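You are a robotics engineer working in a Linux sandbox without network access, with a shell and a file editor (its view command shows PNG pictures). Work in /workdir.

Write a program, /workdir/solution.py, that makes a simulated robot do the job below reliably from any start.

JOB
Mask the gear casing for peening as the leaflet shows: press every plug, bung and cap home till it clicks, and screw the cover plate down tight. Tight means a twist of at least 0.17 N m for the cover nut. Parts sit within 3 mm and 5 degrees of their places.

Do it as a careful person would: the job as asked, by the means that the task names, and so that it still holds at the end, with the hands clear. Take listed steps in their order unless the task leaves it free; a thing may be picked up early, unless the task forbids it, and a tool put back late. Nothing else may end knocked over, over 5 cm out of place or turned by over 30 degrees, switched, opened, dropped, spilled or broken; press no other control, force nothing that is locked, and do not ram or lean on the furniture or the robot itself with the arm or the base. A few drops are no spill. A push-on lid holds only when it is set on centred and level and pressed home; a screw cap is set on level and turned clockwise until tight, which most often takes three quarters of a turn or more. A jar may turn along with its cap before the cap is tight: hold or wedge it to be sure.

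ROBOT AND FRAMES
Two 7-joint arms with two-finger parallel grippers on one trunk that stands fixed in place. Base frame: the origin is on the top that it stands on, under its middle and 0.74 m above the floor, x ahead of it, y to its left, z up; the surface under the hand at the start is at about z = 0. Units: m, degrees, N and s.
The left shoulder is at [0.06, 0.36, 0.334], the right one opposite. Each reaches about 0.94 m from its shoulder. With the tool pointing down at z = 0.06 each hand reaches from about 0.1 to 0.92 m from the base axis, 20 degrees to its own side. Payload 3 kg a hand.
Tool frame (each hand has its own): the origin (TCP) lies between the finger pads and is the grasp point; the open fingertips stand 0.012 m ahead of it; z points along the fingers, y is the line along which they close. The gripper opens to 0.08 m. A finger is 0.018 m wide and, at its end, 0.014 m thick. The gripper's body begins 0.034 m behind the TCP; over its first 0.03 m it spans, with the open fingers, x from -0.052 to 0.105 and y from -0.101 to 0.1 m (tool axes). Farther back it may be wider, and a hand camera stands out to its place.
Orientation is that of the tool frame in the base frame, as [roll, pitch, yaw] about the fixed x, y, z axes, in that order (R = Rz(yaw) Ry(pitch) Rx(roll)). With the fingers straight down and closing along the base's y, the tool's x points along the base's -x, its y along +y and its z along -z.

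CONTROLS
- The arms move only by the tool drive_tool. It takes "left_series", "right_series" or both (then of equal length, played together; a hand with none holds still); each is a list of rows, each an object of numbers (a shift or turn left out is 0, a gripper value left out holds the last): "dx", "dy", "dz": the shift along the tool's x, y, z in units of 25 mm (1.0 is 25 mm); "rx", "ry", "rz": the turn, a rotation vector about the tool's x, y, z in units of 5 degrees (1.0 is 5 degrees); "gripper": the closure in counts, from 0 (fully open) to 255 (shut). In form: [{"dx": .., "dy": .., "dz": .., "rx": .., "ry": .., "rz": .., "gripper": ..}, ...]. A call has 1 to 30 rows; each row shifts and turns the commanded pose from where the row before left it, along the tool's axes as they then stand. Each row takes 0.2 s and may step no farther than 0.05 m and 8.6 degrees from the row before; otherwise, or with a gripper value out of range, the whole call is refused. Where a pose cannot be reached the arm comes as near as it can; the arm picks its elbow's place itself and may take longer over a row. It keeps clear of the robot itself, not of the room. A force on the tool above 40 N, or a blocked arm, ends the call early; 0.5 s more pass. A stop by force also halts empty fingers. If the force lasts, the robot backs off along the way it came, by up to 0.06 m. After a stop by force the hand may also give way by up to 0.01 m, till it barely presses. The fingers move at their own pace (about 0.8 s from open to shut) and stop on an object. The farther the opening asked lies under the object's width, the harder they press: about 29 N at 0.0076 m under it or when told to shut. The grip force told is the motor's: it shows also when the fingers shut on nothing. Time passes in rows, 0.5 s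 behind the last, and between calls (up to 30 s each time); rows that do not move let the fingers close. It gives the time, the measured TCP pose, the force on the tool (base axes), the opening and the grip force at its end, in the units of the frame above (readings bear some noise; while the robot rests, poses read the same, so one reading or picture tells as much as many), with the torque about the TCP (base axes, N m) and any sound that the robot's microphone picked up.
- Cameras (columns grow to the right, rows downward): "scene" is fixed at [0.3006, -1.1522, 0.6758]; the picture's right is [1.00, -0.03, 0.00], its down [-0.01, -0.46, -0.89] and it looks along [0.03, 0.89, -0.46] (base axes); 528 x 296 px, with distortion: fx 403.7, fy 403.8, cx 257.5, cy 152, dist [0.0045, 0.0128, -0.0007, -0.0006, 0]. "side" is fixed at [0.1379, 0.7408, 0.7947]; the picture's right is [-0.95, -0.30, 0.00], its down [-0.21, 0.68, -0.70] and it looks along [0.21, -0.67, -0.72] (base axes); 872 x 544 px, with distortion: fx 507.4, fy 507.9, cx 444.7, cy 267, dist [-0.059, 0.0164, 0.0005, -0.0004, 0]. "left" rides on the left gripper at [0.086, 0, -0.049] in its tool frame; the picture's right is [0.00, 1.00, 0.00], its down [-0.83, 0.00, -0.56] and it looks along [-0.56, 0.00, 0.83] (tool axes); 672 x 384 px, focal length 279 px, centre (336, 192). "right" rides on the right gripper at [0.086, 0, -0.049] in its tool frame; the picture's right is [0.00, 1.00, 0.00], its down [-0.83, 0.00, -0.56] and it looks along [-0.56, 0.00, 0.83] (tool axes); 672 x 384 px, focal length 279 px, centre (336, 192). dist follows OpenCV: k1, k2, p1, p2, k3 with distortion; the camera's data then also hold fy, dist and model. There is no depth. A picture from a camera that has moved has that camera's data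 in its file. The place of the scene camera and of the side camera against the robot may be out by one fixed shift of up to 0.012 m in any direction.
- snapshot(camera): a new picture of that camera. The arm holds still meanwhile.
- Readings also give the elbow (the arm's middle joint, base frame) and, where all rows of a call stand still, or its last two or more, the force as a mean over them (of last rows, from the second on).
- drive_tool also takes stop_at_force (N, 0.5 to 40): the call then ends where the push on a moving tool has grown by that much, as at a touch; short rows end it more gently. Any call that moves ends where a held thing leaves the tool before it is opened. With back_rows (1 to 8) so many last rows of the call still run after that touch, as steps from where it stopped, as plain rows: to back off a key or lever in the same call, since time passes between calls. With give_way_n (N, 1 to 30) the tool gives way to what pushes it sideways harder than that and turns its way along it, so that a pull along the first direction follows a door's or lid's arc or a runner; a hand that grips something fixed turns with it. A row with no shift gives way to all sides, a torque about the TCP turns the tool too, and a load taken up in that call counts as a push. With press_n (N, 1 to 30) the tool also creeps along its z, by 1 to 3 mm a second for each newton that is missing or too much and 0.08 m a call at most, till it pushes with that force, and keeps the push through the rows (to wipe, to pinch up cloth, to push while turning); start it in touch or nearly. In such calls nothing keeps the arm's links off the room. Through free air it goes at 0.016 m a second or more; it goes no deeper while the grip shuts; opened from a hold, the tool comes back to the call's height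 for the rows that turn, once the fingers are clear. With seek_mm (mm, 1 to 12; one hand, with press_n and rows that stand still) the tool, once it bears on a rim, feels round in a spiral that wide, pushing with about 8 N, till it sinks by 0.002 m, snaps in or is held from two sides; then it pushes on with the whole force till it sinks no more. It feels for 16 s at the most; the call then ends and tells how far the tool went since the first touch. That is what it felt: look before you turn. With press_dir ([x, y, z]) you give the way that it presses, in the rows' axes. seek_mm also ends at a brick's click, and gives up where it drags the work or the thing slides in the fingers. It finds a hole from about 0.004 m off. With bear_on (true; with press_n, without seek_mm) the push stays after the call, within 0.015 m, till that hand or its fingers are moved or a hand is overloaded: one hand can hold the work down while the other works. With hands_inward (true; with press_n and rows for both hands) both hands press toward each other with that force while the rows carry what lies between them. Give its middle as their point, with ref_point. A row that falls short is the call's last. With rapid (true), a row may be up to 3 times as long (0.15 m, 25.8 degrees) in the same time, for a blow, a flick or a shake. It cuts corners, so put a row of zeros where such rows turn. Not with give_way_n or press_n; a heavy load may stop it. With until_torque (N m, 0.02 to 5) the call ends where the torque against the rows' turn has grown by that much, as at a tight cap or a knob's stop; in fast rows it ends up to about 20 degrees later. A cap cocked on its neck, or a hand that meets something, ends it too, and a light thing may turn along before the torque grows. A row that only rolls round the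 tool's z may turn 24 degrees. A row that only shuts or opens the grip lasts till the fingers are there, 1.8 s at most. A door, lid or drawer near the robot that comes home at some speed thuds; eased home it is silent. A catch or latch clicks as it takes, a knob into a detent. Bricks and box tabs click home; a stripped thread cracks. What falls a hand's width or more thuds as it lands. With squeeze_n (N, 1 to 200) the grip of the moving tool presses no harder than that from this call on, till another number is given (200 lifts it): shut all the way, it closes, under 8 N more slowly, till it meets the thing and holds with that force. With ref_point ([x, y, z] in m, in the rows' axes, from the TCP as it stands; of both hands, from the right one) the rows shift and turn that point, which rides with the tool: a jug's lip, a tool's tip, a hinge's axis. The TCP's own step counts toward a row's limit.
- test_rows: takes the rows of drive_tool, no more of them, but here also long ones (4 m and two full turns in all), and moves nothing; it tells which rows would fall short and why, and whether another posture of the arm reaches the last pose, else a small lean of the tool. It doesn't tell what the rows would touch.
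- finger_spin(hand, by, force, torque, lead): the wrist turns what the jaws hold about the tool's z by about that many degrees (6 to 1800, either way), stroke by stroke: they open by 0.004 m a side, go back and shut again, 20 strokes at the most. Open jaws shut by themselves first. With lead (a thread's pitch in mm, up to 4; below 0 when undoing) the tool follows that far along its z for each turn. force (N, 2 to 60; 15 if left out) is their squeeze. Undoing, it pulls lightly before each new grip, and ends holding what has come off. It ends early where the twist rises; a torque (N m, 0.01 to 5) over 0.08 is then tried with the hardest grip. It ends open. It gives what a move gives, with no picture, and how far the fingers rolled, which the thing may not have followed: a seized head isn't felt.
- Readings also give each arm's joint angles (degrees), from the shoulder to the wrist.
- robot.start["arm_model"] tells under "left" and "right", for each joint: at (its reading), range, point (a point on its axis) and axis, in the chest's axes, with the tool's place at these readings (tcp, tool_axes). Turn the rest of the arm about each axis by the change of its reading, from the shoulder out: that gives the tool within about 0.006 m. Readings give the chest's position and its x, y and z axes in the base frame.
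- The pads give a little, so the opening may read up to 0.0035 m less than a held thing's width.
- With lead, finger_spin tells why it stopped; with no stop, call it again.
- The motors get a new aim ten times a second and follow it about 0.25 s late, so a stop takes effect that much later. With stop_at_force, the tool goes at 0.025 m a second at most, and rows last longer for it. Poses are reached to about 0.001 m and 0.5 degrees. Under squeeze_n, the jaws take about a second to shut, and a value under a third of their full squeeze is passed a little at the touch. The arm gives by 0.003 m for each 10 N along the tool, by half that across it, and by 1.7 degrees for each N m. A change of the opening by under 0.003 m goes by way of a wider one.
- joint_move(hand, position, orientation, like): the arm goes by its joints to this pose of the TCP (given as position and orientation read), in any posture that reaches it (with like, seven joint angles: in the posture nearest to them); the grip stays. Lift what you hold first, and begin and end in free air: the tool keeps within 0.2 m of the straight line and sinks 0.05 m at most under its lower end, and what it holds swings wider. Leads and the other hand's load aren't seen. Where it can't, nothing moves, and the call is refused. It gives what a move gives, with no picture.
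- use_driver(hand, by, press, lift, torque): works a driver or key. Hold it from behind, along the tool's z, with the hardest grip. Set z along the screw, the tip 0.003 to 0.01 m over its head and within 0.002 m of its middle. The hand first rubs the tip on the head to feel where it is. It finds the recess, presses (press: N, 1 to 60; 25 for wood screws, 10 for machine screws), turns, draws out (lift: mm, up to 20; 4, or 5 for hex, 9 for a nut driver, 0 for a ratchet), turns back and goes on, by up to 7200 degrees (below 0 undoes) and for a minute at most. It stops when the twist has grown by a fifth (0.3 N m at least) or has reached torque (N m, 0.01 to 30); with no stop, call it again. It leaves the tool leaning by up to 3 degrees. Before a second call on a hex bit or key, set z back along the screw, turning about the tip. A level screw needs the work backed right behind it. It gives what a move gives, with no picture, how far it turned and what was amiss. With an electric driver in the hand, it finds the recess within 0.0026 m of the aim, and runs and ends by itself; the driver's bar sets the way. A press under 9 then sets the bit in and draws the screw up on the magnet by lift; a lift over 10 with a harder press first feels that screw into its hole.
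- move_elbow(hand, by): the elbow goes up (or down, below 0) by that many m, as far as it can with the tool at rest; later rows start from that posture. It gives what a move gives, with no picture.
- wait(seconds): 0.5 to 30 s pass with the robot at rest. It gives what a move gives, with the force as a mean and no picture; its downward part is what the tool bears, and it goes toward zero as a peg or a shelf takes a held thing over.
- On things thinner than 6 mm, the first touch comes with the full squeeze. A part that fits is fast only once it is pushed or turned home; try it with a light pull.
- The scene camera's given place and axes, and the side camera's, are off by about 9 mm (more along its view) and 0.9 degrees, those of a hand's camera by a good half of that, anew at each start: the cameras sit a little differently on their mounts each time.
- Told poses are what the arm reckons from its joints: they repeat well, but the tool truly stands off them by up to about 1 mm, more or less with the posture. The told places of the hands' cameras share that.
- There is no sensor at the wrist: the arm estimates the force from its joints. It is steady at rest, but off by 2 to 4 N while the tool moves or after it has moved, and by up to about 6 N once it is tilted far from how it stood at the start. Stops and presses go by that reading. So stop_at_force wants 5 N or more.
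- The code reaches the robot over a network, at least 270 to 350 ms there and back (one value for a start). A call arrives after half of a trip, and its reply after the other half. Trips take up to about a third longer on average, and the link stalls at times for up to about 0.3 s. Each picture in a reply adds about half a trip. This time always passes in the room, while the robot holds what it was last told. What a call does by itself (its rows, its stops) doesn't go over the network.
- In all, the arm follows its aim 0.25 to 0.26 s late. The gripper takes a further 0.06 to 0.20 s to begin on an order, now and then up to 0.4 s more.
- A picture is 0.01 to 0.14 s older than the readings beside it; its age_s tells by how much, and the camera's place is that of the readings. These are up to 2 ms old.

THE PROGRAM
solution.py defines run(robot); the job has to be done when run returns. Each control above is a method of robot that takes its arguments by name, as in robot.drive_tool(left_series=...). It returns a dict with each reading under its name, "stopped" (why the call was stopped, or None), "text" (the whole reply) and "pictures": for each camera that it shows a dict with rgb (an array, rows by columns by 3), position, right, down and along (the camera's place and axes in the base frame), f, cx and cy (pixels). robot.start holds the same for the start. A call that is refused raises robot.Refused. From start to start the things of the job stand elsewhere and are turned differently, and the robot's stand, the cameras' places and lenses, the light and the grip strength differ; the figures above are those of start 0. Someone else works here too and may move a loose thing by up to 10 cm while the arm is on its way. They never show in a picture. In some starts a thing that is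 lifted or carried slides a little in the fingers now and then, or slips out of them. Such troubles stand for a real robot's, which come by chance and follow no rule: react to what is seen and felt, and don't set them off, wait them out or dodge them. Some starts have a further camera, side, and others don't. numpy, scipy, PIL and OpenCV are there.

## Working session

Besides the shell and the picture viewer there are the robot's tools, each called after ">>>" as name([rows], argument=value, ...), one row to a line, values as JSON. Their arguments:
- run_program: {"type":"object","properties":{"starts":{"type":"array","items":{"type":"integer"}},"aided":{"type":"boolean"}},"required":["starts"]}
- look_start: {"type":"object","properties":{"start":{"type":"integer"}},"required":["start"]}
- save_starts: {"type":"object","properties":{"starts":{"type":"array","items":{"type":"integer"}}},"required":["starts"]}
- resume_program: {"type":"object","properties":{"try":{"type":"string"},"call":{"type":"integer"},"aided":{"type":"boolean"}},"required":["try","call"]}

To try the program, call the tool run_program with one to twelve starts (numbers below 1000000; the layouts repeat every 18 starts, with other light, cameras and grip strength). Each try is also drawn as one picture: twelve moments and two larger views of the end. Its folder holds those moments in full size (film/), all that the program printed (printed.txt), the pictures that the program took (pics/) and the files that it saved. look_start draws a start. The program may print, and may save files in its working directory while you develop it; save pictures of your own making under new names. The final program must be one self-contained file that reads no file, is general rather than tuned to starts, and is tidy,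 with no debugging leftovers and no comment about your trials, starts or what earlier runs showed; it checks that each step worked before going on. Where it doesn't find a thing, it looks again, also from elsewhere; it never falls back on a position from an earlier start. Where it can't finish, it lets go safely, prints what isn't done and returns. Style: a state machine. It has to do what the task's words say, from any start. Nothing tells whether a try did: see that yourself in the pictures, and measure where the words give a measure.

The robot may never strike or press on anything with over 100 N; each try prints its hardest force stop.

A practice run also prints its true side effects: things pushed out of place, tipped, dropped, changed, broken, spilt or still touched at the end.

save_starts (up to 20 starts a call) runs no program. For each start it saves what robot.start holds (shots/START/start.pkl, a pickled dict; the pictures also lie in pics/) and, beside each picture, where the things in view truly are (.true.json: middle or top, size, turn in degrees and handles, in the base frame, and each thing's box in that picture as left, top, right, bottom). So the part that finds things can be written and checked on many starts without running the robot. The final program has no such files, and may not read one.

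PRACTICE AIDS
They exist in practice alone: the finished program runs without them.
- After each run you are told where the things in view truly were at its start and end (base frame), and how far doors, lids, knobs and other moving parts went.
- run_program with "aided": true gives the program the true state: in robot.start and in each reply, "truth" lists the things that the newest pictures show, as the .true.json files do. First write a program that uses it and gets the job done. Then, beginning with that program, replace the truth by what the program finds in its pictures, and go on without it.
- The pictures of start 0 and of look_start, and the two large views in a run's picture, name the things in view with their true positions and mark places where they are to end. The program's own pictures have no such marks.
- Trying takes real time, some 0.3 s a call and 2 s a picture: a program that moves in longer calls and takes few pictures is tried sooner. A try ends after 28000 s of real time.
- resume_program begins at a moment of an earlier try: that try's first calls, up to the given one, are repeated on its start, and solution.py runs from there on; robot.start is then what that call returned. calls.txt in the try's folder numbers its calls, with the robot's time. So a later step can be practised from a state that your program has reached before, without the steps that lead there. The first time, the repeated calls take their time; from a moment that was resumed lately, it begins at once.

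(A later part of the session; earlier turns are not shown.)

View /workdir/v/m.png

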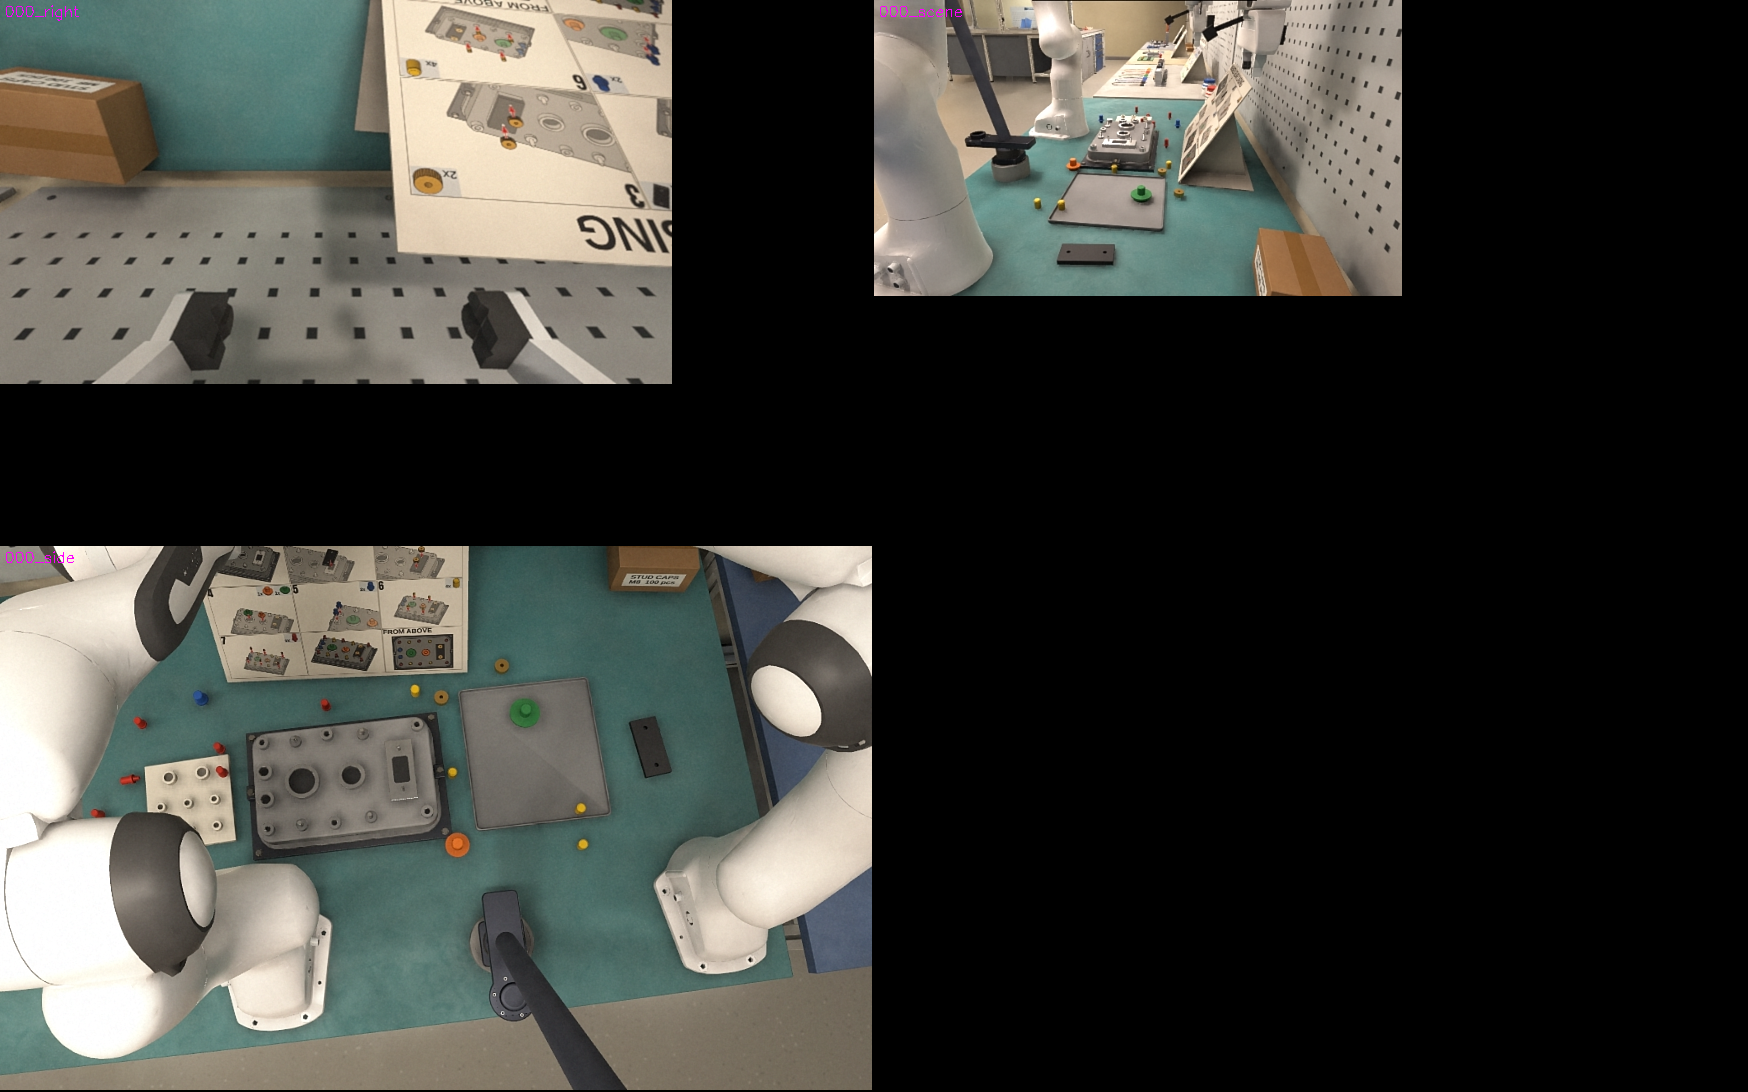

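```bash
cd /workdir; wc -l src/*; cat build.sh
```

```text
   117 src/a_geo.py
   105 src/b_arm.py
   119 src/c_things.py
   332 src/d_camera.py
   218 src/e_shapes.py
   392 src/f_room.py
   366 src/g_plan.py
   148 src/h_rig.py
   439 src/i_job.py
  2236 total
#!/bin/bash
# build.sh            final program;  build.sh dev [stop states]   with logging
cd /workdir
if [ "$1" = dev ]; then (cat src/*.py; echo "_STOP='$2'.split()"; cat debug.py; cat extra.py 2>/dev/null) > solution.py; else cat src/*.py > solution.py; fi
python3 -c "import ast;ast.parse(open('solution.py').read())" && python3 -m pyflakes solution.py 2>/dev/null; wc -l solution.py
```

```bash
cd /workdir; cat src/a_geo.py src/b_arm.py src/c_things.py
```

```text
"""Masks a gear casing for peening, in the order of the leaflet.

The two hand cameras find the casing, the parts and what stands around them.
A planner picks hand, grip and posture for each part; a state machine then
fetches it, sets it on, drives it home and checks the result.

Lengths are in metres and angles in degrees, in the robot's base frame.
"""
from collections import Counter
from dataclasses import dataclass, field, replace
from enum import Enum, auto
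from functools import cached_property, lru_cache, reduce
from itertools import combinations, product

import cv2
import numpy as np
from scipy.ndimage import distance_transform_edt, map_coordinates
from scipy.optimize import least_squares, minimize
from scipy.spatial.transform import Rotation

# --------------------------------------------------------------- geometry

MM = 0.001
UP = np.array([0.0, 0.0, 1.0])
HANDS = ("left", "right")
TOOL_DOWN = np.diag([-1.0, 1.0, -1.0])


def other_hand(hand):
    return HANDS[hand == "left"]


def turn(axis, degrees):
    """Rotation matrices about x, y or z (axis 0, 1, 2), for one angle or many."""
    angle = np.radians(np.asarray(degrees, float))
    i, j = (axis + 1) % 3, (axis + 2) % 3
    rot = np.zeros(angle.shape + (3, 3))
    rot[..., axis, axis] = 1
    rot[..., i, i] = rot[..., j, j] = np.cos(angle)
    rot[..., j, i] = np.sin(angle)
    rot[..., i, j] = -np.sin(angle)
    return rot


def from_rotvec(vector):
    return cv2.Rodrigues(np.asarray(vector, float))[0]


def to_rotvec(rot):
    return Rotation.from_matrix(rot).as_rotvec()


def unit(vector):
    return vector / np.linalg.norm(vector, axis=-1, keepdims=True)


def angle_between(a, b):
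    return float(np.degrees(np.arccos(np.clip(unit(a) @ unit(b), -1, 1))))


def wrap(degrees):
    return (degrees + 180) % 360 - 180


def heading(vector):
    return float(np.degrees(np.arctan2(vector[1], vector[0])))


def across(axis):
    """Two unit vectors at right angles to the axis and to each other."""
    x, y, z = axis
    first = unit(np.array([-y, x, 0.0]) if abs(z) < 0.7 else np.array([z, 0.0, -x]))
    a, b, c = first
    return first, np.array([y * c - z * b, z * a - x * c, x * b - y * a])


def pointing_down(yaw, tilt=0.0):
    """Tool axes with the fingers down; a positive tilt raises the camera."""
    return turn(2, yaw) @ TOOL_DOWN @ turn(1, tilt)


@dataclass
class Pose:
    p: np.ndarray
    R: np.ndarray

    def place(self, points):
        return np.asarray(points) @ self.R.T + self.p

    def local(self, points):
        return (np.asarray(points) - self.p) @ self.R

    def shifted(self, shift):
        return Pose(self.p + shift, self.R)

    def then(self, other):
        return Pose(self.place(other.p), self.R @ other.R)

    def inverse(self):
        return Pose(-self.p @ self.R, self.R.T)


def leaned(pose, middle, axis):
    """A pose moved to that middle, with its z turned onto that axis by the shortest way."""
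    normal = np.cross(pose.R[:, 2], axis)
    angle = np.radians(angle_between(pose.R[:, 2], axis))
    return Pose(np.array(middle), from_rotvec(normal * angle / (np.linalg.norm(normal) + 1e-12)) @ pose.R)


def turn_between(a, b):
    """The angle between two orientations, or between many and one."""
    return np.degrees(np.arccos(np.clip(((a * b).sum((-1, -2)) - 1) / 2, -1, 1)))


def flat_pose(x, y, yaw, z=0.0):
    return Pose(np.array([x, y, z], float), turn(2, yaw))


# ------------------------------------------------------------- kinematics

UPPER_ARM, FOREARM, ELBOW_OFFSET = 0.316, 0.384, 0.0825
WRIST_TO_TCP = np.array([-0.088, 0.0, 0.207])
JOINT_AXES = (2, 1, 2, 1, 2, 1, 2)
# From each joint to the next one, with the right arm stretched upright.
JOINT_STEPS = np.array([[0, 0, 0], [0, 0, 0], [0, 0, 0], [ELBOW_OFFSET, 0, UPPER_ARM],
                        [-ELBOW_OFFSET, 0, FOREARM], [0, 0, 0], WRIST_TO_TCP])
# Balls that fill the right arm: joint (from 0) that carries it, x, y, z, radius in mm.
ARM_BALLS = np.array([
    [0, 0, 0, -165, 58], [0, 0, -10, -115, 58], [0, 0, -35, -60, 60], [0, 0, -68, 0, 62],
    [1, 0, 68, 0, 62], [1, 0, 35, 60, 60], [1, 0, 10, 115, 58], [1, 0, 0, 170, 58],
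    [2, 0, 0, 220, 58], [2, 35, 28, 270, 56], [2, 82, 55, 316, 57],
    [3, 0, -55, 0, 57], [3, -45, -25, 45, 56], [3, -82, 0, 95, 58],
    [4, 0, 0, -240, 56], [4, 0, 35, -185, 46], [4, 0, 70, -130, 38], [4, 0, 82, -70, 40],
    [4, 0, 78, 0, 53], [4, 0, 35, 0, 52],
    [5, 0, 0, 0, 52], [5, -88, 0, -35, 47], [5, -88, 0, 20, 47],
    [6, 0, 0, -130, 46], [6, 0, 50, -122, 34],
    [6, 0, 0, -88, 36], [6, 0, 38, -85, 34], [6, 0, -38, -85, 34],
    [6, 0, 75, -82, 30], [6, 0, -75, -82, 30], [6, 0, 80, -55, 24], [6, 0, -80, -55, 24],
    [6, 0, 40, -55, 24], [6, 0, -40, -55, 24], [6, 0, 0, -55, 24],
    [6, 88, 0, -52, 24], [6, 60, 0, -85, 18],
    [6, 0, 22, -20, 16], [6, 0, -22, -20, 16], [6, 0, 16, 0, 13], [6, 0, -16, 0, 13]])
BALL_JOINT = ARM_BALLS[:, 0]
BALL_RADIUS = ARM_BALLS[:, 4] * MM
# Balls that fill an arm's foot, from the point under the shoulder, and the camera mast.
FOOT_BALLS = MM * np.array([
    [0, 0, 15, 74], [0, 0, 65, 68], [0, 0, 115, 62], [-80, 0, 45, 72],
    [-35, 45, 10, 50], [-35, -45, 10, 50], [-100, 40, 10, 50], [-100, -40, 10, 50]])
MAST_BALLS = MM * np.array(
    [[0, 0, 25, 54], [45, 0, 92, 30], [0, 0, 85, 42], [-50, 0, 92, 32], [-90, 0, 92, 32]]
    + [[-0.22 * (z - 100), 0, z, 26] for z in range(130, 1000, 35)])


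class Arm:
    """Forward and inverse kinematics of one arm; the left is the right one mirrored."""

    def __init__(self, hand, model, chest):
        self.side = 1.0 if hand == "left" else -1.0
        self.mirror = np.array([1.0, -self.side, 1.0])
        self.shoulder = np.array(model["point"][0]) + chest
        self.low, self.high = np.array(model["range"]).T
        self.foot = FOOT_BALLS + np.r_[self.shoulder[:2], 0, 0]

    def _frames(self, joints):
        rot = np.broadcast_to(np.eye(3), (len(joints), 3, 3))
        at = np.zeros((len(joints), 3))
        for i, axis in enumerate(JOINT_AXES):
            if i < 6:
                at = at + rot @ JOINT_STEPS[i]
                rot = rot @ turn(axis, joints[:, i])
            else:
                at = at + rot @ WRIST_TO_TCP
                rot = rot @ turn(axis, joints[:, i])
            yield at, rot

    def tool(self, joints):
        *_, (at, rot) = self._frames(np.asarray(joints, float)[None])
        return Pose(at[0] * self.mirror + self.shoulder,
                    rot[0] * np.outer(self.mirror, self.mirror))

    def balls(self, joints):
        """Centres of the arm's balls for each row of joint angles."""
        centres = [at[:, None] + (rot @ (ARM_BALLS[BALL_JOINT == i, 1:4].T * MM)).transpose(0, 2, 1)
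                   for i, (at, rot) in enumerate(self._frames(np.atleast_2d(joints)))]
        return np.concatenate(centres, axis=1) * self.mirror + self.shoulder

    def postures(self, pose, step=3.0):
        """Postures that reach the pose, by last joint and branch, and their margin to the stops.

        The margin is negative where a posture doesn't exist.
        """
        q7 = np.tile(np.arange(self.low[6] + 2, self.high[6] - 1, step), 2)
        link6 = (pose.R * np.outer(self.mirror, self.mirror)) @ turn(2, -q7)
        wrist = (pose.p - self.shoulder) * self.mirror - link6 @ WRIST_TO_TCP
        upper, fore = JOINT_STEPS[3], JOINT_STEPS[4]
        bend = ((wrist ** 2).sum(1) - upper @ upper - fore @ fore) / (
            2 * np.linalg.norm(upper) * np.linalg.norm(fore))
        q4 = angle_between(upper, fore) + np.degrees(np.arccos(np.clip(bend, -1, 1)))
        in4 = turn(1, -q4) @ upper + fore
        x, y, z = np.einsum("nij,ni->jn", link6, wrist)
        spread = in4[:, 2] / np.hypot(x, z)
        branch = np.repeat([1, -1], len(q7) // 2)
        q6 = branch * np.arccos(np.clip(spread, -1, 1)) - np.arctan2(x, z)
        q5 = wrap(np.degrees(np.arctan2(0, in4[:, 0])
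                             - np.arctan2(y, x * np.cos(q6) + z * np.sin(q6))))
        q6 = wrap(np.degrees(q6) - 70) + 70
        link3 = link6 @ turn(1, -q6) @ turn(2, -q5) @ turn(1, -q4)
        q1 = np.degrees(np.arctan2(link3[:, 1, 2], link3[:, 0, 2]))
        q2 = np.degrees(np.arccos(np.clip(link3[:, 2, 2], -1, 1)))
        q3 = np.degrees(np.arctan2(link3[:, 2, 1], -link3[:, 2, 0]))
        joints = np.vstack([np.c_[q1, q2, q3, q4, q5, q6, q7],
                            np.c_[wrap(q1 + 180), -q2, wrap(q3 + 180), q4, q5, q6, q7]])
        margin = np.minimum(joints - self.low, self.high - joints).min(1)
        margin[np.tile((abs(bend) > 1) | (abs(spread) > 1), 2)] = -1
        return joints, margin


# A finger from its tip up: z, half of its breadth, and its inner and outer face from the pad.
FINGER_SHAPE = MM * np.array([[12, 9, 0, 14.5], [-12, 10, 0, 18], [-18, 11, 0, 27], [-44, 12, 12, 48]])
# The rest of the hand as boxes: its body, the block behind it, the camera and its bracket.
HAND_BOXES = MM * np.array([
    [[-21, -103, -70], [21, 103, -37]], [[-30, -103, -103], [30, 103, -70]], [[-53, -18, -88], [-21, 18, -43]],
    [[72, -15, -90], [108, 15, -46]], [[30, -6, -105], [72, 6, -72]]])


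# ----------------------------------------------------- parts and casing

@dataclass(frozen=True, eq=False)
class Kind:
    """A kind of part. Its own frame has z along its axis, from the end that goes in first."""
    name: str
    colour: str
    rings: np.ndarray      # from, to and radius of the cylinders that make it up
    entry: float           # height of its lower end when it first meets its seat
    seated: float          # the same when it is home
    lying: tuple = ()      # tilts at which it may be found lying; it can be laid down at the first

    @property
    def length(self):
        return self.rings[-1, 1]

    @property
    def radius(self):
        return self.rings[:, 2].max()

    @property
    def handle(self):
        """The cylinder that is gripped."""
        return self.rings[np.argmax(self.rings[:, 1] - self.rings[:, 0])]

    @property
    def width(self):
        return 2 * self.handle[2]


def kind_in_mm(name, colour, rings, entry, seated, lying=()):
    return Kind(name, colour, np.array(rings) * MM, entry * MM, seated * MM, lying)


PLATE_HALF = np.array([23, 51, 5]) * MM
PLATE = kind_in_mm("cover plate", "black", [[0, 10, 23]], 82, 62)
NUT = kind_in_mm("cover nut", "gold", [[0, 3.3, 6], [3.3, 14.8, 12.2]], 82, 72, (90, 26))
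SMALL_BUNG = kind_in_mm("small bung", "orange", [[0, 10, 13.5], [10, 13.6, 20], [13.6, 32, 9.1], [32, 33, 8]],
                        62, 52, (57, 120))
LARGE_BUNG = kind_in_mm("large bung", "green", [[0, 10, 19.6], [10, 13.6, 26], [13.6, 32, 9.1], [32, 33, 8]],
                        62, 52, (57, 132))
WIDE_PLUG = kind_in_mm("wide plug", "blue", [[0, 3, 6.1], [3, 10, 7.1], [10, 13.6, 11.5], [13.6, 33, 8]],
                       62, 52, (101, 65))
STUD_CAP = kind_in_mm("stud cap", "gold", [[0, 20.5, 7.5], [20.5, 22, 6]], 74, 56, (90,))
SMALL_PLUG = kind_in_mm("small plug", "red", [[0, 3, 2.6], [3, 10, 3.7], [10, 13.6, 8], [13.6, 32, 6], [32, 33, 5]],
                        62, 52, (96, 62))

# The leaflet's steps in order, with the places in the casing's frame (mm) and each hole's radius.
LEAFLET = [
    (PLATE, [(0, -92.5)], 0),
    (NUT, [(-34.5, -92.5), (34.5, -92.5)], 0),
    (SMALL_BUNG, [(0, -13)], 14.75),
    (LARGE_BUNG, [(0, 67)], 20.7),
    (WIDE_PLUG, [(-23, 127), (23, 127)], 7.1),
    (STUD_CAP, [(-70.3, -36.4), (70.3, -36.4), (-70.3, 73.4), (70.3, 73.4)], 0),
    (SMALL_PLUG, [(-73, -127), (73, -127), (-74, 21), (74, 21), (-72, 127), (72, 127)], 3.85)]
KINDS = [kind for kind, _, _ in LEAFLET]
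HOLE_EDGE_Z, WINDOW_Z = 60.4 * MM, 61.6 * MM
WINDOW_HALF = np.array([21.7, 12.7]) * MM


@dataclass(eq=False)
class Seat:
    """A place on the casing where one part belongs."""
    kind: Kind
    at: np.ndarray
    hole: float
    filled: bool = False
    done: bool = False

    def outline(self):
        """Points on the edge of the dark opening here, and the way outward from each."""
        if self.kind is PLATE:
            ways = np.repeat([[1, 0, 0], [-1, 0, 0], [0, 1, 0], [0, -1, 0]], 6, axis=0)
            along = ways[:, [1, 0, 2]] * np.tile(np.linspace(-0.65, 0.65, 6), 4)[:, None]
            return (ways + along) * np.r_[WINDOW_HALF, 0] + np.r_[self.at[:2], WINDOW_Z], ways
        count = 0 if not self.hole else 16 if self.hole < 10 * MM else 28
        ways = turn(2, np.arange(count) * 360 / max(count, 1))[:, :, 0]
        return ways * self.hole + np.r_[self.at[:2], HOLE_EDGE_Z], ways


def make_seats():
    return [Seat(kind, np.array([x * MM, y * MM, kind.seated]), hole * MM)
            for kind, places, hole in LEAFLET for x, y in places]


def block(half_x, half_y, top, x=0, y=0):
    """An upright block from sizes in mm, as its outline and the height of its top."""
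    corners = np.array([[1, 1, 0], [-1, 1, 0], [-1, -1, 0], [1, -1, 0]]) * [half_x, half_y, 0]
    return (corners + [x, y, 0]) * MM, top * MM


def post(radius, top, x=0, y=0):
    return (turn(2, np.arange(0, 360, 20))[:, :, 0] * radius + [x, y, 0]) * MM, top * MM


def places_of(kind):
    return LEAFLET[KINDS.index(kind)][1]


CASING_SHAPE = (
    [block(109, 164, 10), block(100, 153, 19), block(91, 144, 52), block(51, 22, 62, 0, -92.5),
     block(12, 165, 31), post(22, 62, *places_of(SMALL_BUNG)[0]), post(28, 62, *places_of(LARGE_BUNG)[0])]
    + [post(7, 16, x, y) for x in (-99, 99) for y in (-153, 153)]
    + [post(3, 82, *place) for place in places_of(NUT)]
    + [post(13, 62, *place) for place in places_of(WIDE_PLUG)]
    + [post(*size, *place) for place in places_of(STUD_CAP) for size in ((9.5, 56), (4, 74))]
    + [post(9.5, 62, *place) for place in places_of(SMALL_PLUG)])
TRAY_SHAPE = ([block(124, 114, 4)] + [block(2.5, 114, 9.5, x, 0) for x in (-122, 122)]
              + [block(124, 2.5, 9.5, 0, y) for y in (-112, 112)])
RACK_SHAPE = ([block(74.5, 71.5, 12)] + [post(8, 22, x, y) for x in (-48.5, -2) for y in (-46, 0, 46)]
              + [post(11.5, 22, 48, y) for y in (-29, 29)])
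# What the hand has to keep off of the robot itself: an arm's foot, and the foot of the camera mast.
FOOT_SHAPE = [post(100, 155)]
MAST_SHAPE = [post(53, 56), block(86, 27, 106, -15), post(30, 900, -10)]
# The leaflet leans back from its lower edge, which lies along the y of its frame.
STAND_SHAPE = [block(100 - x / 2, 212, min(12 + 1.75 * x, 275), 100 + x / 2) for x in range(0, 160, 2)]
```

```bash
cd /workdir; cat src/f_room.py
```

```text
# ------------------------------------------------------------------- room

FINE_SHAPE = (2 * BENCH_SHAPE[0], 2 * BENCH_SHAPE[1])   # height maps have cells of 1 mm
CLUTTER_HEIGHT, WALL_HEIGHT = 0.17, 0.9
PLATE_SPREAD = (8, 8, 0.15, 0.1, 0.1, 5)


def cells_of(points, origin=BENCH[0], shape=FINE_SHAPE):
    cells = np.rint((points[..., :2] - origin) / MM).astype(int)
    return np.clip(cells[..., 0], 0, shape[0] - 1), np.clip(cells[..., 1], 0, shape[1] - 1)


def stamp(heights, pose, shape):
    """Raises a height map to the blocks of a shape."""
    for outline, top in shape:
        mask = np.zeros(FINE_SHAPE, np.uint8)
        corners = (pose.place(outline)[:, :2] - BENCH[0]) / MM
        cv2.fillConvexPoly(mask, np.rint(corners[:, ::-1] * 16).astype(np.int32), 1, shift=4)
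        np.maximum(heights, top, out=heights, where=mask > 0)


def rim_of(outline, count=40):
    """Points along a convex outline, and the ways outward."""
    sides = np.roll(outline, -1, 0) - outline
    points = outline[:, None] + sides[:, None] * np.linspace(0.04, 0.96, count)[:, None]
    return points.reshape(-1, 3), np.repeat(unit(np.cross(sides, UP)), count, axis=0)


def find_outline(mat, points, ways, yaws):
    """The pose of an outline with mat outside it and none inside, or None."""
    pose, score = search([mat], contrast_pattern(points, ways, 4 * MM, 4 * MM), yaws)
    spots, weights = contrast_pattern(points, ways, 2 * MM, 2 * MM)
    smooth = cv2.GaussianBlur(mat, (0, 0), 1.0)

    def moved(change):
        return pose.then(flat_pose(change[0] * MM, change[1] * MM, change[2] / 2))

    def misfit(change):
        cells = (moved(change).place(spots)[:, :2] - BENCH[0]) / CELL
        return -weights @ map_coordinates(smooth, cells.T, order=1)

    best = minimize(misfit, np.zeros(3), method="Nelder-Mead", options={"initial_simplex": 2 * np.eye(4, 3)})
    return moved(best.x) if score > 0.5 else None


class Room:
    """What is known of the bench: the furniture as height maps, and the parts."""

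    def __init__(self):
        self.seats = make_seats()
        self.casing, self.surveyed = None, False
        self.loose, self.fitted = [], []
        # The top of all that isn't a part; till the bench is mapped, its back counts as tall.
        ahead = BENCH[0, 0] + np.indices(FINE_SHAPE, np.float32)[0] * MM
        self.ground = np.clip(1.75 * (ahead - 0.46), 0.09, 0.28)
        self.floor = self.ground                         # the same without rims, rings and studs
        self.barred = np.zeros(FINE_SHAPE, bool)         # where no part can rest

    def furnish(self, views):
        """Maps the casing, tray, rack, leaflet, clutter and wall; tells if the leaflet was found."""
        shown = np.max([view.from_above(view.clear, 9 * MM) for view in views], axis=0) > 0.99
        mat = np.max([view.from_above(view.mat * view.clear, 9 * MM) for view in views], axis=0)
        self.ground = np.zeros(FINE_SHAPE, np.float32)
        stamp(self.ground, self.casing, CASING_SHAPE)

        def unclaimed():
            return np.where(shown & (self.ground[::2, ::2] == 0), mat, np.float32(0.5))

        tray = find_outline(unclaimed(), *rim_of(TRAY_SHAPE[0][0]), range(-90, 90, 3))
        if tray:
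            stamp(self.ground, tray, TRAY_SHAPE)
        rack = find_outline(unclaimed(), *rim_of(RACK_SHAPE[0][0]), range(-45, 45, 3))
        if rack:
            stamp(self.ground, self._turned_rack(views, rack), RACK_SHAPE)
        points, ways = rim_of(block(15, 210, 0, 15)[0], 60)
        front = (ways[:, 0] < 0.5) & ((ways[:, 0] < -0.5) | (np.arange(len(ways)) % 3 == 0))
        stand = find_outline(unclaimed(), points[front], ways[front], range(-30, 30, 2))
        tall = np.zeros(FINE_SHAPE, np.float32)
        if stand:
            stamp(tall, stand, STAND_SHAPE)
        self._add_clutter(tall, mat > 0.5)
        self.barred = tall > 0
        self.barred[:, np.repeat((mat > 0.5).sum(0) < 25, 2)] = True
        self.ground = np.maximum(self.ground, tall)
        self.floor = cv2.morphologyEx(self.ground, cv2.MORPH_OPEN, np.ones((27, 27), np.uint8))
        return stand is not None

    @staticmethod
    def _turned_rack(views, rack):
        """The rack's pose, turned by quarters so that its sockets lie where they show."""
        rims = [rim_of(outline, 1) for outline, _ in RACK_SHAPE[1:]]
        pattern = contrast_pattern(*map(np.vstack, zip(*rims)), 6 * MM, -2 * MM)
        turned, _ = search([shade_map(view, 22 * MM) for view in views if view.shows(rack.p[None])[0]], pattern,
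                           heading(rack.R[:, 0]) + np.arange(0, 360, 90), within(rack.p, 5 * MM))
        return Pose(rack.p, turned.R) if turned else rack

    def _add_clutter(self, tall, mat):
        """Whatever hides the mat and reaches back to the wall is taken to be tall."""
        rows, columns = (np.nonzero(mat.sum(axis) > 25)[0] for axis in (1, 0))
        unknown = ~mat & ~grown((self.ground + tall)[::2, ::2] > 0, 3)
        unknown[:round((self.casing.p[0] - BENCH[0, 0]) / CELL)] = False
        unknown[:, :columns[0] + 4] = unknown[:, columns[-1] - 4:] = False
        _, labels = cv2.connectedComponents(grown(grown(unknown, -10), 10).view(np.uint8))
        clutter = (labels > 0) & np.isin(labels, labels[rows[-1] - 12:])
        tall[np.repeat(np.repeat(clutter, 2, 0), 2, 1) & (tall == 0)] = CLUTTER_HEIGHT
        tall[2 * rows[-1]:] = WALL_HEIGHT

    def heights(self, without=None):
        """The height map with the parts on it."""
        heights = self.ground.copy()
        for part in self.loose + self.fitted:
            if part is not without:
                skin = part.skin()
                np.maximum.at(heights, cells_of(skin), skin[:, 2])
        return heights

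    def seat_pose(self, seat):
        """The pose of a part's middle when it is home there."""
        return self.casing.then(flat_pose(*seat.at[:2], 90 * (seat.kind is PLATE),
                                          seat.at[2] + seat.kind.length / 2))

    def part_on(self, seat):
        middle = self.seat_pose(seat).p
        return min(self.fitted, key=lambda part: np.linalg.norm(part.pose.p - middle))

    def clear(self, seat):
        """Takes note that a seat is empty after all."""
        self.fitted.remove(self.part_on(seat))
        seat.filled = seat.done = False

    # -- round parts in pictures

    def _usable(self, view, pixels, colour, middle, without=None):
        """Which pixels could show a part at that place: nothing hides it, no other part is there."""
        eye = view.pose.p
        back = np.linalg.norm(middle - eye) - np.arange(0, 0.12, 3 * MM)
        points = eye + view.rays(pixels)[:, None] * back[back > 0, None]
        ground = self.ground[cells_of(points)]
        level = min(self.floor[cells_of(middle)], middle[2])
        hidden = (ground + 3 * MM > points[..., 2]) & (ground > level + 6 * MM)
        usable = ~view.blind(colour, pixels) & ~hidden.any(1)
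        for part in self.loose + self.fitted:
            if part is not without and part.kind.colour == colour:
                usable &= part.misses(view, pixels) > 3.5 * MM * np.linalg.norm(part.pose.p - eye)
        return usable

    def sight(self, view, kind, middle, spare, without=None):
        """The rays of a view along the outline of that colour, near a place."""
        pixels = view.cover(kind.colour)[1]
        off = np.cross(view.rays(pixels), middle - view.pose.p)
        pixels = pixels[np.linalg.norm(off, axis=1) < np.hypot(kind.radius, kind.length / 2) + spare]
        pixels = pixels[self._usable(view, pixels, kind.colour, middle, without)]
        dark, bore = view.hollow(middle, 10 * MM) if kind is NUT and len(pixels) > 12 else (0, None)
        return Sight.of(view, pixels, middle, bore if dark > 0.62 else None)

    def overlap(self, view, kind, middles, axes, without=None):
        """For poses near each other: the shares of the part's outline that show its colour, that
        don't, and that the colour spills over it."""
        middle = np.median(middles, axis=0)
        centre, depth = view.project(middle)
        radius = (np.hypot(kind.radius, kind.length / 2) + 9 * MM) * view.camera.f / max(depth, 0.02)
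        if depth < 0.03 or (abs(centre - view.camera.centre) > view.camera.centre + radius).any():
            return np.zeros((3, len(middles)))
        steps = np.arange(-round(radius), radius, max(1, round(radius / 20)))
        pixels = np.rint(centre) + np.stack(np.meshgrid(steps, steps), -1).reshape(-1, 2)
        rays = view.rays(pixels)
        miss = misses(kind, middles, axes, np.broadcast_to(view.pose.p, rays.shape), rays)
        usable = self._usable(view, pixels, kind.colour, middle, without)
        share = map_coordinates(view.cover(kind.colour)[0].astype(np.float32), pixels.T[::-1], order=0) > 0.5
        inside, around = miss < 0, (miss >= 0) & (miss < 4 * MM)
        counts = [(inside & share & usable), (inside & ~share & usable), (around & share & usable)]
        return np.sum(counts, axis=2) / np.maximum(inside.sum(1), 1)

    def match(self, views, kind, middles, axes, without=None):
        """How well each pose agrees with the views, from 0 to 1, and how many views' worth shows."""
        hit, lack, spill = sum(self.overlap(view, kind, middles, axes, without) for view in views)
        return hit / (hit + lack + spill + 0.02), hit + lack

    def _resting(self, kind, middles, axes):
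        """A prior for fits: the parts rest on the floor under them and keep their tilts."""
        floors, tilts = self.floor[cells_of(middles)], axes[:, 2]
        upright = abs(tilts) > 0.95

        def prior(moved, leaned):
            sunk = (floors + lowest_of(kind, leaned) - moved[..., 2]) / (2 * MM)
            lean = np.where(upright[:, None], leaned * [1, 1, 0] / 0.06, (leaned - axes) * UP / 0.12)
            return np.concatenate([sunk[..., None], lean], -1)
        return prior

    def _spots(self, view, colour):
        """Pixels amid the patches of a colour that no known part accounts for."""
        mask = view.masks[colour].copy()
        pixels = np.argwhere(mask)[:, ::-1]
        for part in self.loose + self.fitted:
            if part.kind.colour == colour and len(pixels):
                known = pixels[part.misses(view, pixels) < 2 * MM]
                mask[known[:, 1], known[:, 0]] = False
        count, labels, stats, _ = cv2.connectedComponentsWithStats(mask.view(np.uint8))
        for label in np.nonzero(stats[1:count, cv2.CC_STAT_AREA] > 25)[0] + 1:
            patch = np.argwhere(labels == label)[:, ::-1]
            middle = self._landing(view, patch.mean(0), np.array([12 * MM]))
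            if middle is None:
                continue
            area = len(patch) * (view.project(middle[0])[1] / view.camera.f) ** 2
            whole = max(2 * kind.radius * kind.length for kind in KINDS if kind.colour == colour)
            if 40 * MM ** 2 < area < 4 * whole:
                yield patch.mean(0)
                if area > 0.7 * whole:                   # perhaps two parts that touch
                    offsets = patch - patch.mean(0)
                    first = offsets @ np.linalg.svd(offsets, full_matrices=False)[2][0] > 0
                    yield from (patch[first].mean(0), patch[~first].mean(0))

    def _landing(self, view, pixel, heights):
        """Where a pixel's ray comes down to those heights over the floor; None if no part can be there."""
        line = view.pose.p + np.outer(np.arange(0.04, 0.8, MM), view.rays(pixel))
        cells = cells_of(line)
        low = line[:, 2] - self.floor[cells] < heights[:, None]
        steps = low.argmax(1)
        inside = (line[steps, :2] > BENCH[0]) & (line[steps, :2] < BENCH[1])
        return line[steps] if low.any(1).all() and inside.all() and not self.barred[cells][steps].all() else None

    def _candidate(self, views, view, colour, pixel):
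        """The part of that colour that best explains the patch at this pixel, or None."""
        best, found = 0.0, None
        for kind in KINDS:
            axes = resting_axes(kind)
            middles = self._landing(view, pixel, lowest_of(kind, axes)) if kind.colour == colour else None
            if middles is None:
                continue
            sight = Sight.joined([self.sight(each, kind, middles[0], 12 * MM) for each in views])
            sight = sight.only(sight.bores | (np.arange(len(sight.rays)) % (len(sight.rays) // 350 + 1) == 0))
            sight.weights[~sight.bores] *= 2
            middles, axes = fit_round(kind, middles, axes, sight, self._resting(kind, middles, axes))
            scores, _ = self.match(views, kind, middles, axes)
            scores += 0.02 * (axes[:, 2] > 0.95) - sight.doubt(kind, middles, axes)
            if scores.max() > best:
                best, found = scores.max(), Part(kind, pose_along(middles[scores.argmax()], axes[scores.argmax()]))
        return found

    def _add_sights(self, part, views):
        """Adds what these views show of a part, and fits it to the sharpest of all its sights."""
        for view in views:
            sight = self.sight(view, part.kind, part.pose.p, 5 * MM, part)
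            near = sight.bores | (abs(sight.misses(part.kind, part.pose.p, part.axis)) < 2 * MM + sight.errors)
            if near.sum() > 12:
                part.sights.append(sight.only(near))
        part.sights = sorted(part.sights, key=lambda sight: sight.errors[0])[:7]
        if part.sights:
            part.pose = self._refitted(part, Sight.joined(part.sights), (3, 2, 1.5, 1.5, 1.5))
        if part.kind is STUD_CAP:
            self._find_open_end(part, views)

    @staticmethod
    def _find_open_end(cap, views):
        """Turns a cap's pose over if the dark hole shows at the other end."""
        for view in views:
            toward = view.pose.p - cap.pose.p
            facing = cap.axis @ unit(toward)
            end = cap.pose.p + np.sign(facing) * cap.axis * cap.kind.length / 2
            if abs(facing) > 0.3 and view.shows(end[None])[0]:
                cap.proof -= facing * (min(view.hollow(end, 2.4 * MM)[0], 0.4) - 0.2) / (toward @ toward)
        if cap.proof < 0:
            cap.pose, cap.proof = cap.pose.then(Pose(np.zeros(3), turn(0, 180))), -cap.proof

    def _refitted(self, part, sight, slack):
        middles, axes = part.pose.p[None], part.axis[None]
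        middles, axes = fit_round(part.kind, middles, axes, sight, self._resting(part.kind, middles, axes), slack)
        return leaned(part.pose, middles[0], axes[0])

    def detect(self, views):
        """Adds the round parts that these views show and that aren't known yet."""
        candidates = {}
        for least in (0.84, 0.76, 0.62):
            for view, colour in product(views, COLOURS):
                for pixel in list(self._spots(view, colour)):
                    if any(part.kind.colour == colour and part.misses(view, pixel[None])[0] < 0
                           for part in self.loose):
                        continue
                    key = (view, colour, *np.rint(pixel))
                    if key not in candidates:
                        candidates[key] = self._candidate(views, view, colour, pixel)
                    part = candidates[key]
                    if part:
                        score, shown = self.match(views, part.kind, part.pose.p[None], part.axis[None])
                        if score[0] > least and shown[0] > 0.55:
                            self._add_sights(part, views)
                            self.loose.append(part)

    def review(self, view):
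        """Checks the loose parts near a new view: refines them, drops those that are gone, adds new ones."""
        for part in [part for part in self.loose if np.linalg.norm(part.pose.p - view.pose.p) < 0.3]:
            if not (self._review_plate if part.kind is PLATE else self._review_round)(part, view):
                self.loose.remove(part)
        self.detect([view])

    def examine(self, part, views):
        """Reviews close views of a part, and lets a fresh fit to them compete with its known pose."""
        def rating(guess):
            poses = guess.kind, guess.pose.p[None], guess.axis[None]
            sight = Sight.joined([self.sight(view, guess.kind, guess.pose.p, 5 * MM) for view in views])
            return (self.match(views, *poses)[0] - sight.doubt(*poses))[0] + 0.03 * (guess is part)

        for view in views:
            self.review(view)
        if views and part in self.loose and part.kind is not PLATE:
            self.loose.remove(part)
            rivals = [self._candidate(views, view, part.kind.colour, view.project(part.pose.p)[0]) for view in views]
            best = max([part] + [rival for rival in rivals
                                 if rival and np.linalg.norm(rival.pose.p - part.pose.p) < 0.01], key=rating)
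            if best is not part:
                best.examined = True
                self._add_sights(best, views)
            self.loose.append(best)

    def _review_round(self, part, view):
        score, shown = self.match([view], part.kind, part.pose.p[None], part.axis[None], part)
        if shown[0] < 0.5:
            return True
        if score[0] < 0.75:
            sight = self.sight(view, part.kind, part.pose.p, 8 * MM, part)
            pose = self._refitted(part, sight, (16, 12, 8, 6, 4, 3, 2, 2))
            if self.match([view], part.kind, pose.p[None], pose.R[None, :, 2], part)[0][0] < 0.6:
                return False
            if np.linalg.norm(pose.p - part.pose.p) > 4 * MM:
                part.pose, part.sights, part.examined = pose, [], False
        self._add_sights(part, [view])
        return True

    def shows_at(self, view, kind, pose):
        """Whether a view agrees with a part at that pose; one that can't show it does."""
        if kind is PLATE:
            fitted, share = fit_plate([view], pose, [3, 3, 0.3, 0.3, 0.3, 2])
            return (view.shows(pose.place(plate_edges(pose, view.pose.p)[0])).mean() < 0.5
                    or share > 0.4 and np.linalg.norm(fitted.p - pose.p) < 3 * MM)
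        own = next((part for part in self.fitted if np.linalg.norm(part.pose.p - pose.p) < 9 * MM), None)
        score, shown = self.match([view], kind, pose.p[None], pose.R[None, :, 2], own)
        return shown[0] < 0.3 or score[0] > 0.6

    def height_of(self, view, part):
        """The height at which a round part shows that can only move up and down."""
        def prior(middles, axes):
            return np.concatenate([(middles - part.pose.p) / [0.5 * MM, 0.5 * MM, 1], (axes - UP) / 0.02], -1)

        sight = self.sight(view, part.kind, part.pose.p, 8 * MM, part)
        return fit_round(part.kind, part.pose.p[None], UP[None], sight, prior, (30, 20, 12, 8, 4, 3, 2, 2))[0][0, 2]

    def in_hand(self, view, kind, pose):
        """The pose of a held part that is believed to be near that pose, or None if it doesn't show."""
        if kind is PLATE:
            pose, share = fit_plate([view], pose, [0.2, 4, 1, 2, 0.2, 0.2], (6, 4, 2))
            return pose if share > 0.25 else None
        sight = self.sight(view, kind, pose.p, 8 * MM)
        middles, axes = fit_held(kind, pose, view.tool, sight)
        scores = (self.match([view], kind, middles, axes)[0] - sight.doubt(kind, middles, axes)
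                  - 0.04 * (HELD_SWINGS != 0) - abs(HELD_SWINGS) / 1000)
        return leaned(pose, middles[scores.argmax()], axes[scores.argmax()]) if scores.max() > 0.5 else None

    # -- the plate

    def detect_plate(self, views):
        """Adds the plate, if these views show it lying on the bench or on the casing."""
        rim, ways = rim_of(block(*PLATE_HALF[:2] / MM, 0)[0], 20)
        pattern = (np.vstack([rim * 0.3, rim - ways * 5 * MM, rim + ways * 7 * MM]),
                   np.repeat([0.5, 0.5, -0.6], len(rim)) / len(rim))
        floor, best, found = self.floor[::2, ::2], 0.5, None
        free = ~grown(self.barred[::2, ::2], 8)
        for level, allowed in ((2 * MM, free & (floor < 15 * MM)), (62 * MM, free & (floor > 40 * MM))):
            black, shown = (sum(view.from_above(view.clear * mask(view), level + 8 * MM) for view in views)
                            for mask in (View.black, lambda view: 1))
            for _ in range(3):
                pose, score = search([black / np.maximum(shown, 1)], pattern, range(0, 180, 5), allowed)
                if score < 0.5:
                    break
                allowed = allowed & ~within(pose.p, 0.04)
                pose = pose.shifted(UP * (max(level, self.floor[cells_of(pose.p)]) + PLATE_HALF[2]))
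                for slide in (0, -9 * MM, 9 * MM):
                    fitted, share = fit_plate(views, pose.shifted(pose.R[:, 1] * slide), PLATE_SPREAD, (5, 4, 3, 2))
                    if share > best:
                        best, found = share, Part(PLATE, fitted, list(views))
        if found:
            self.loose.append(found)

    @staticmethod
    def _review_plate(plate, view):
        if view.shows(plate.pose.place(plate_edges(plate.pose, view.pose.p)[0])).mean() < 0.6:
            return True
        pose, share = fit_plate([view], plate.pose, [3, 3, 0.15, 0.1, 0.1, 2])
        plate.sights = sorted(plate.sights + [view], key=lambda view: np.linalg.norm(view.pose.p - pose.p))[:6]
        plate.pose, _ = fit_plate(plate.sights, pose, PLATE_SPREAD, (3, 2))
        return share > 0.45
```

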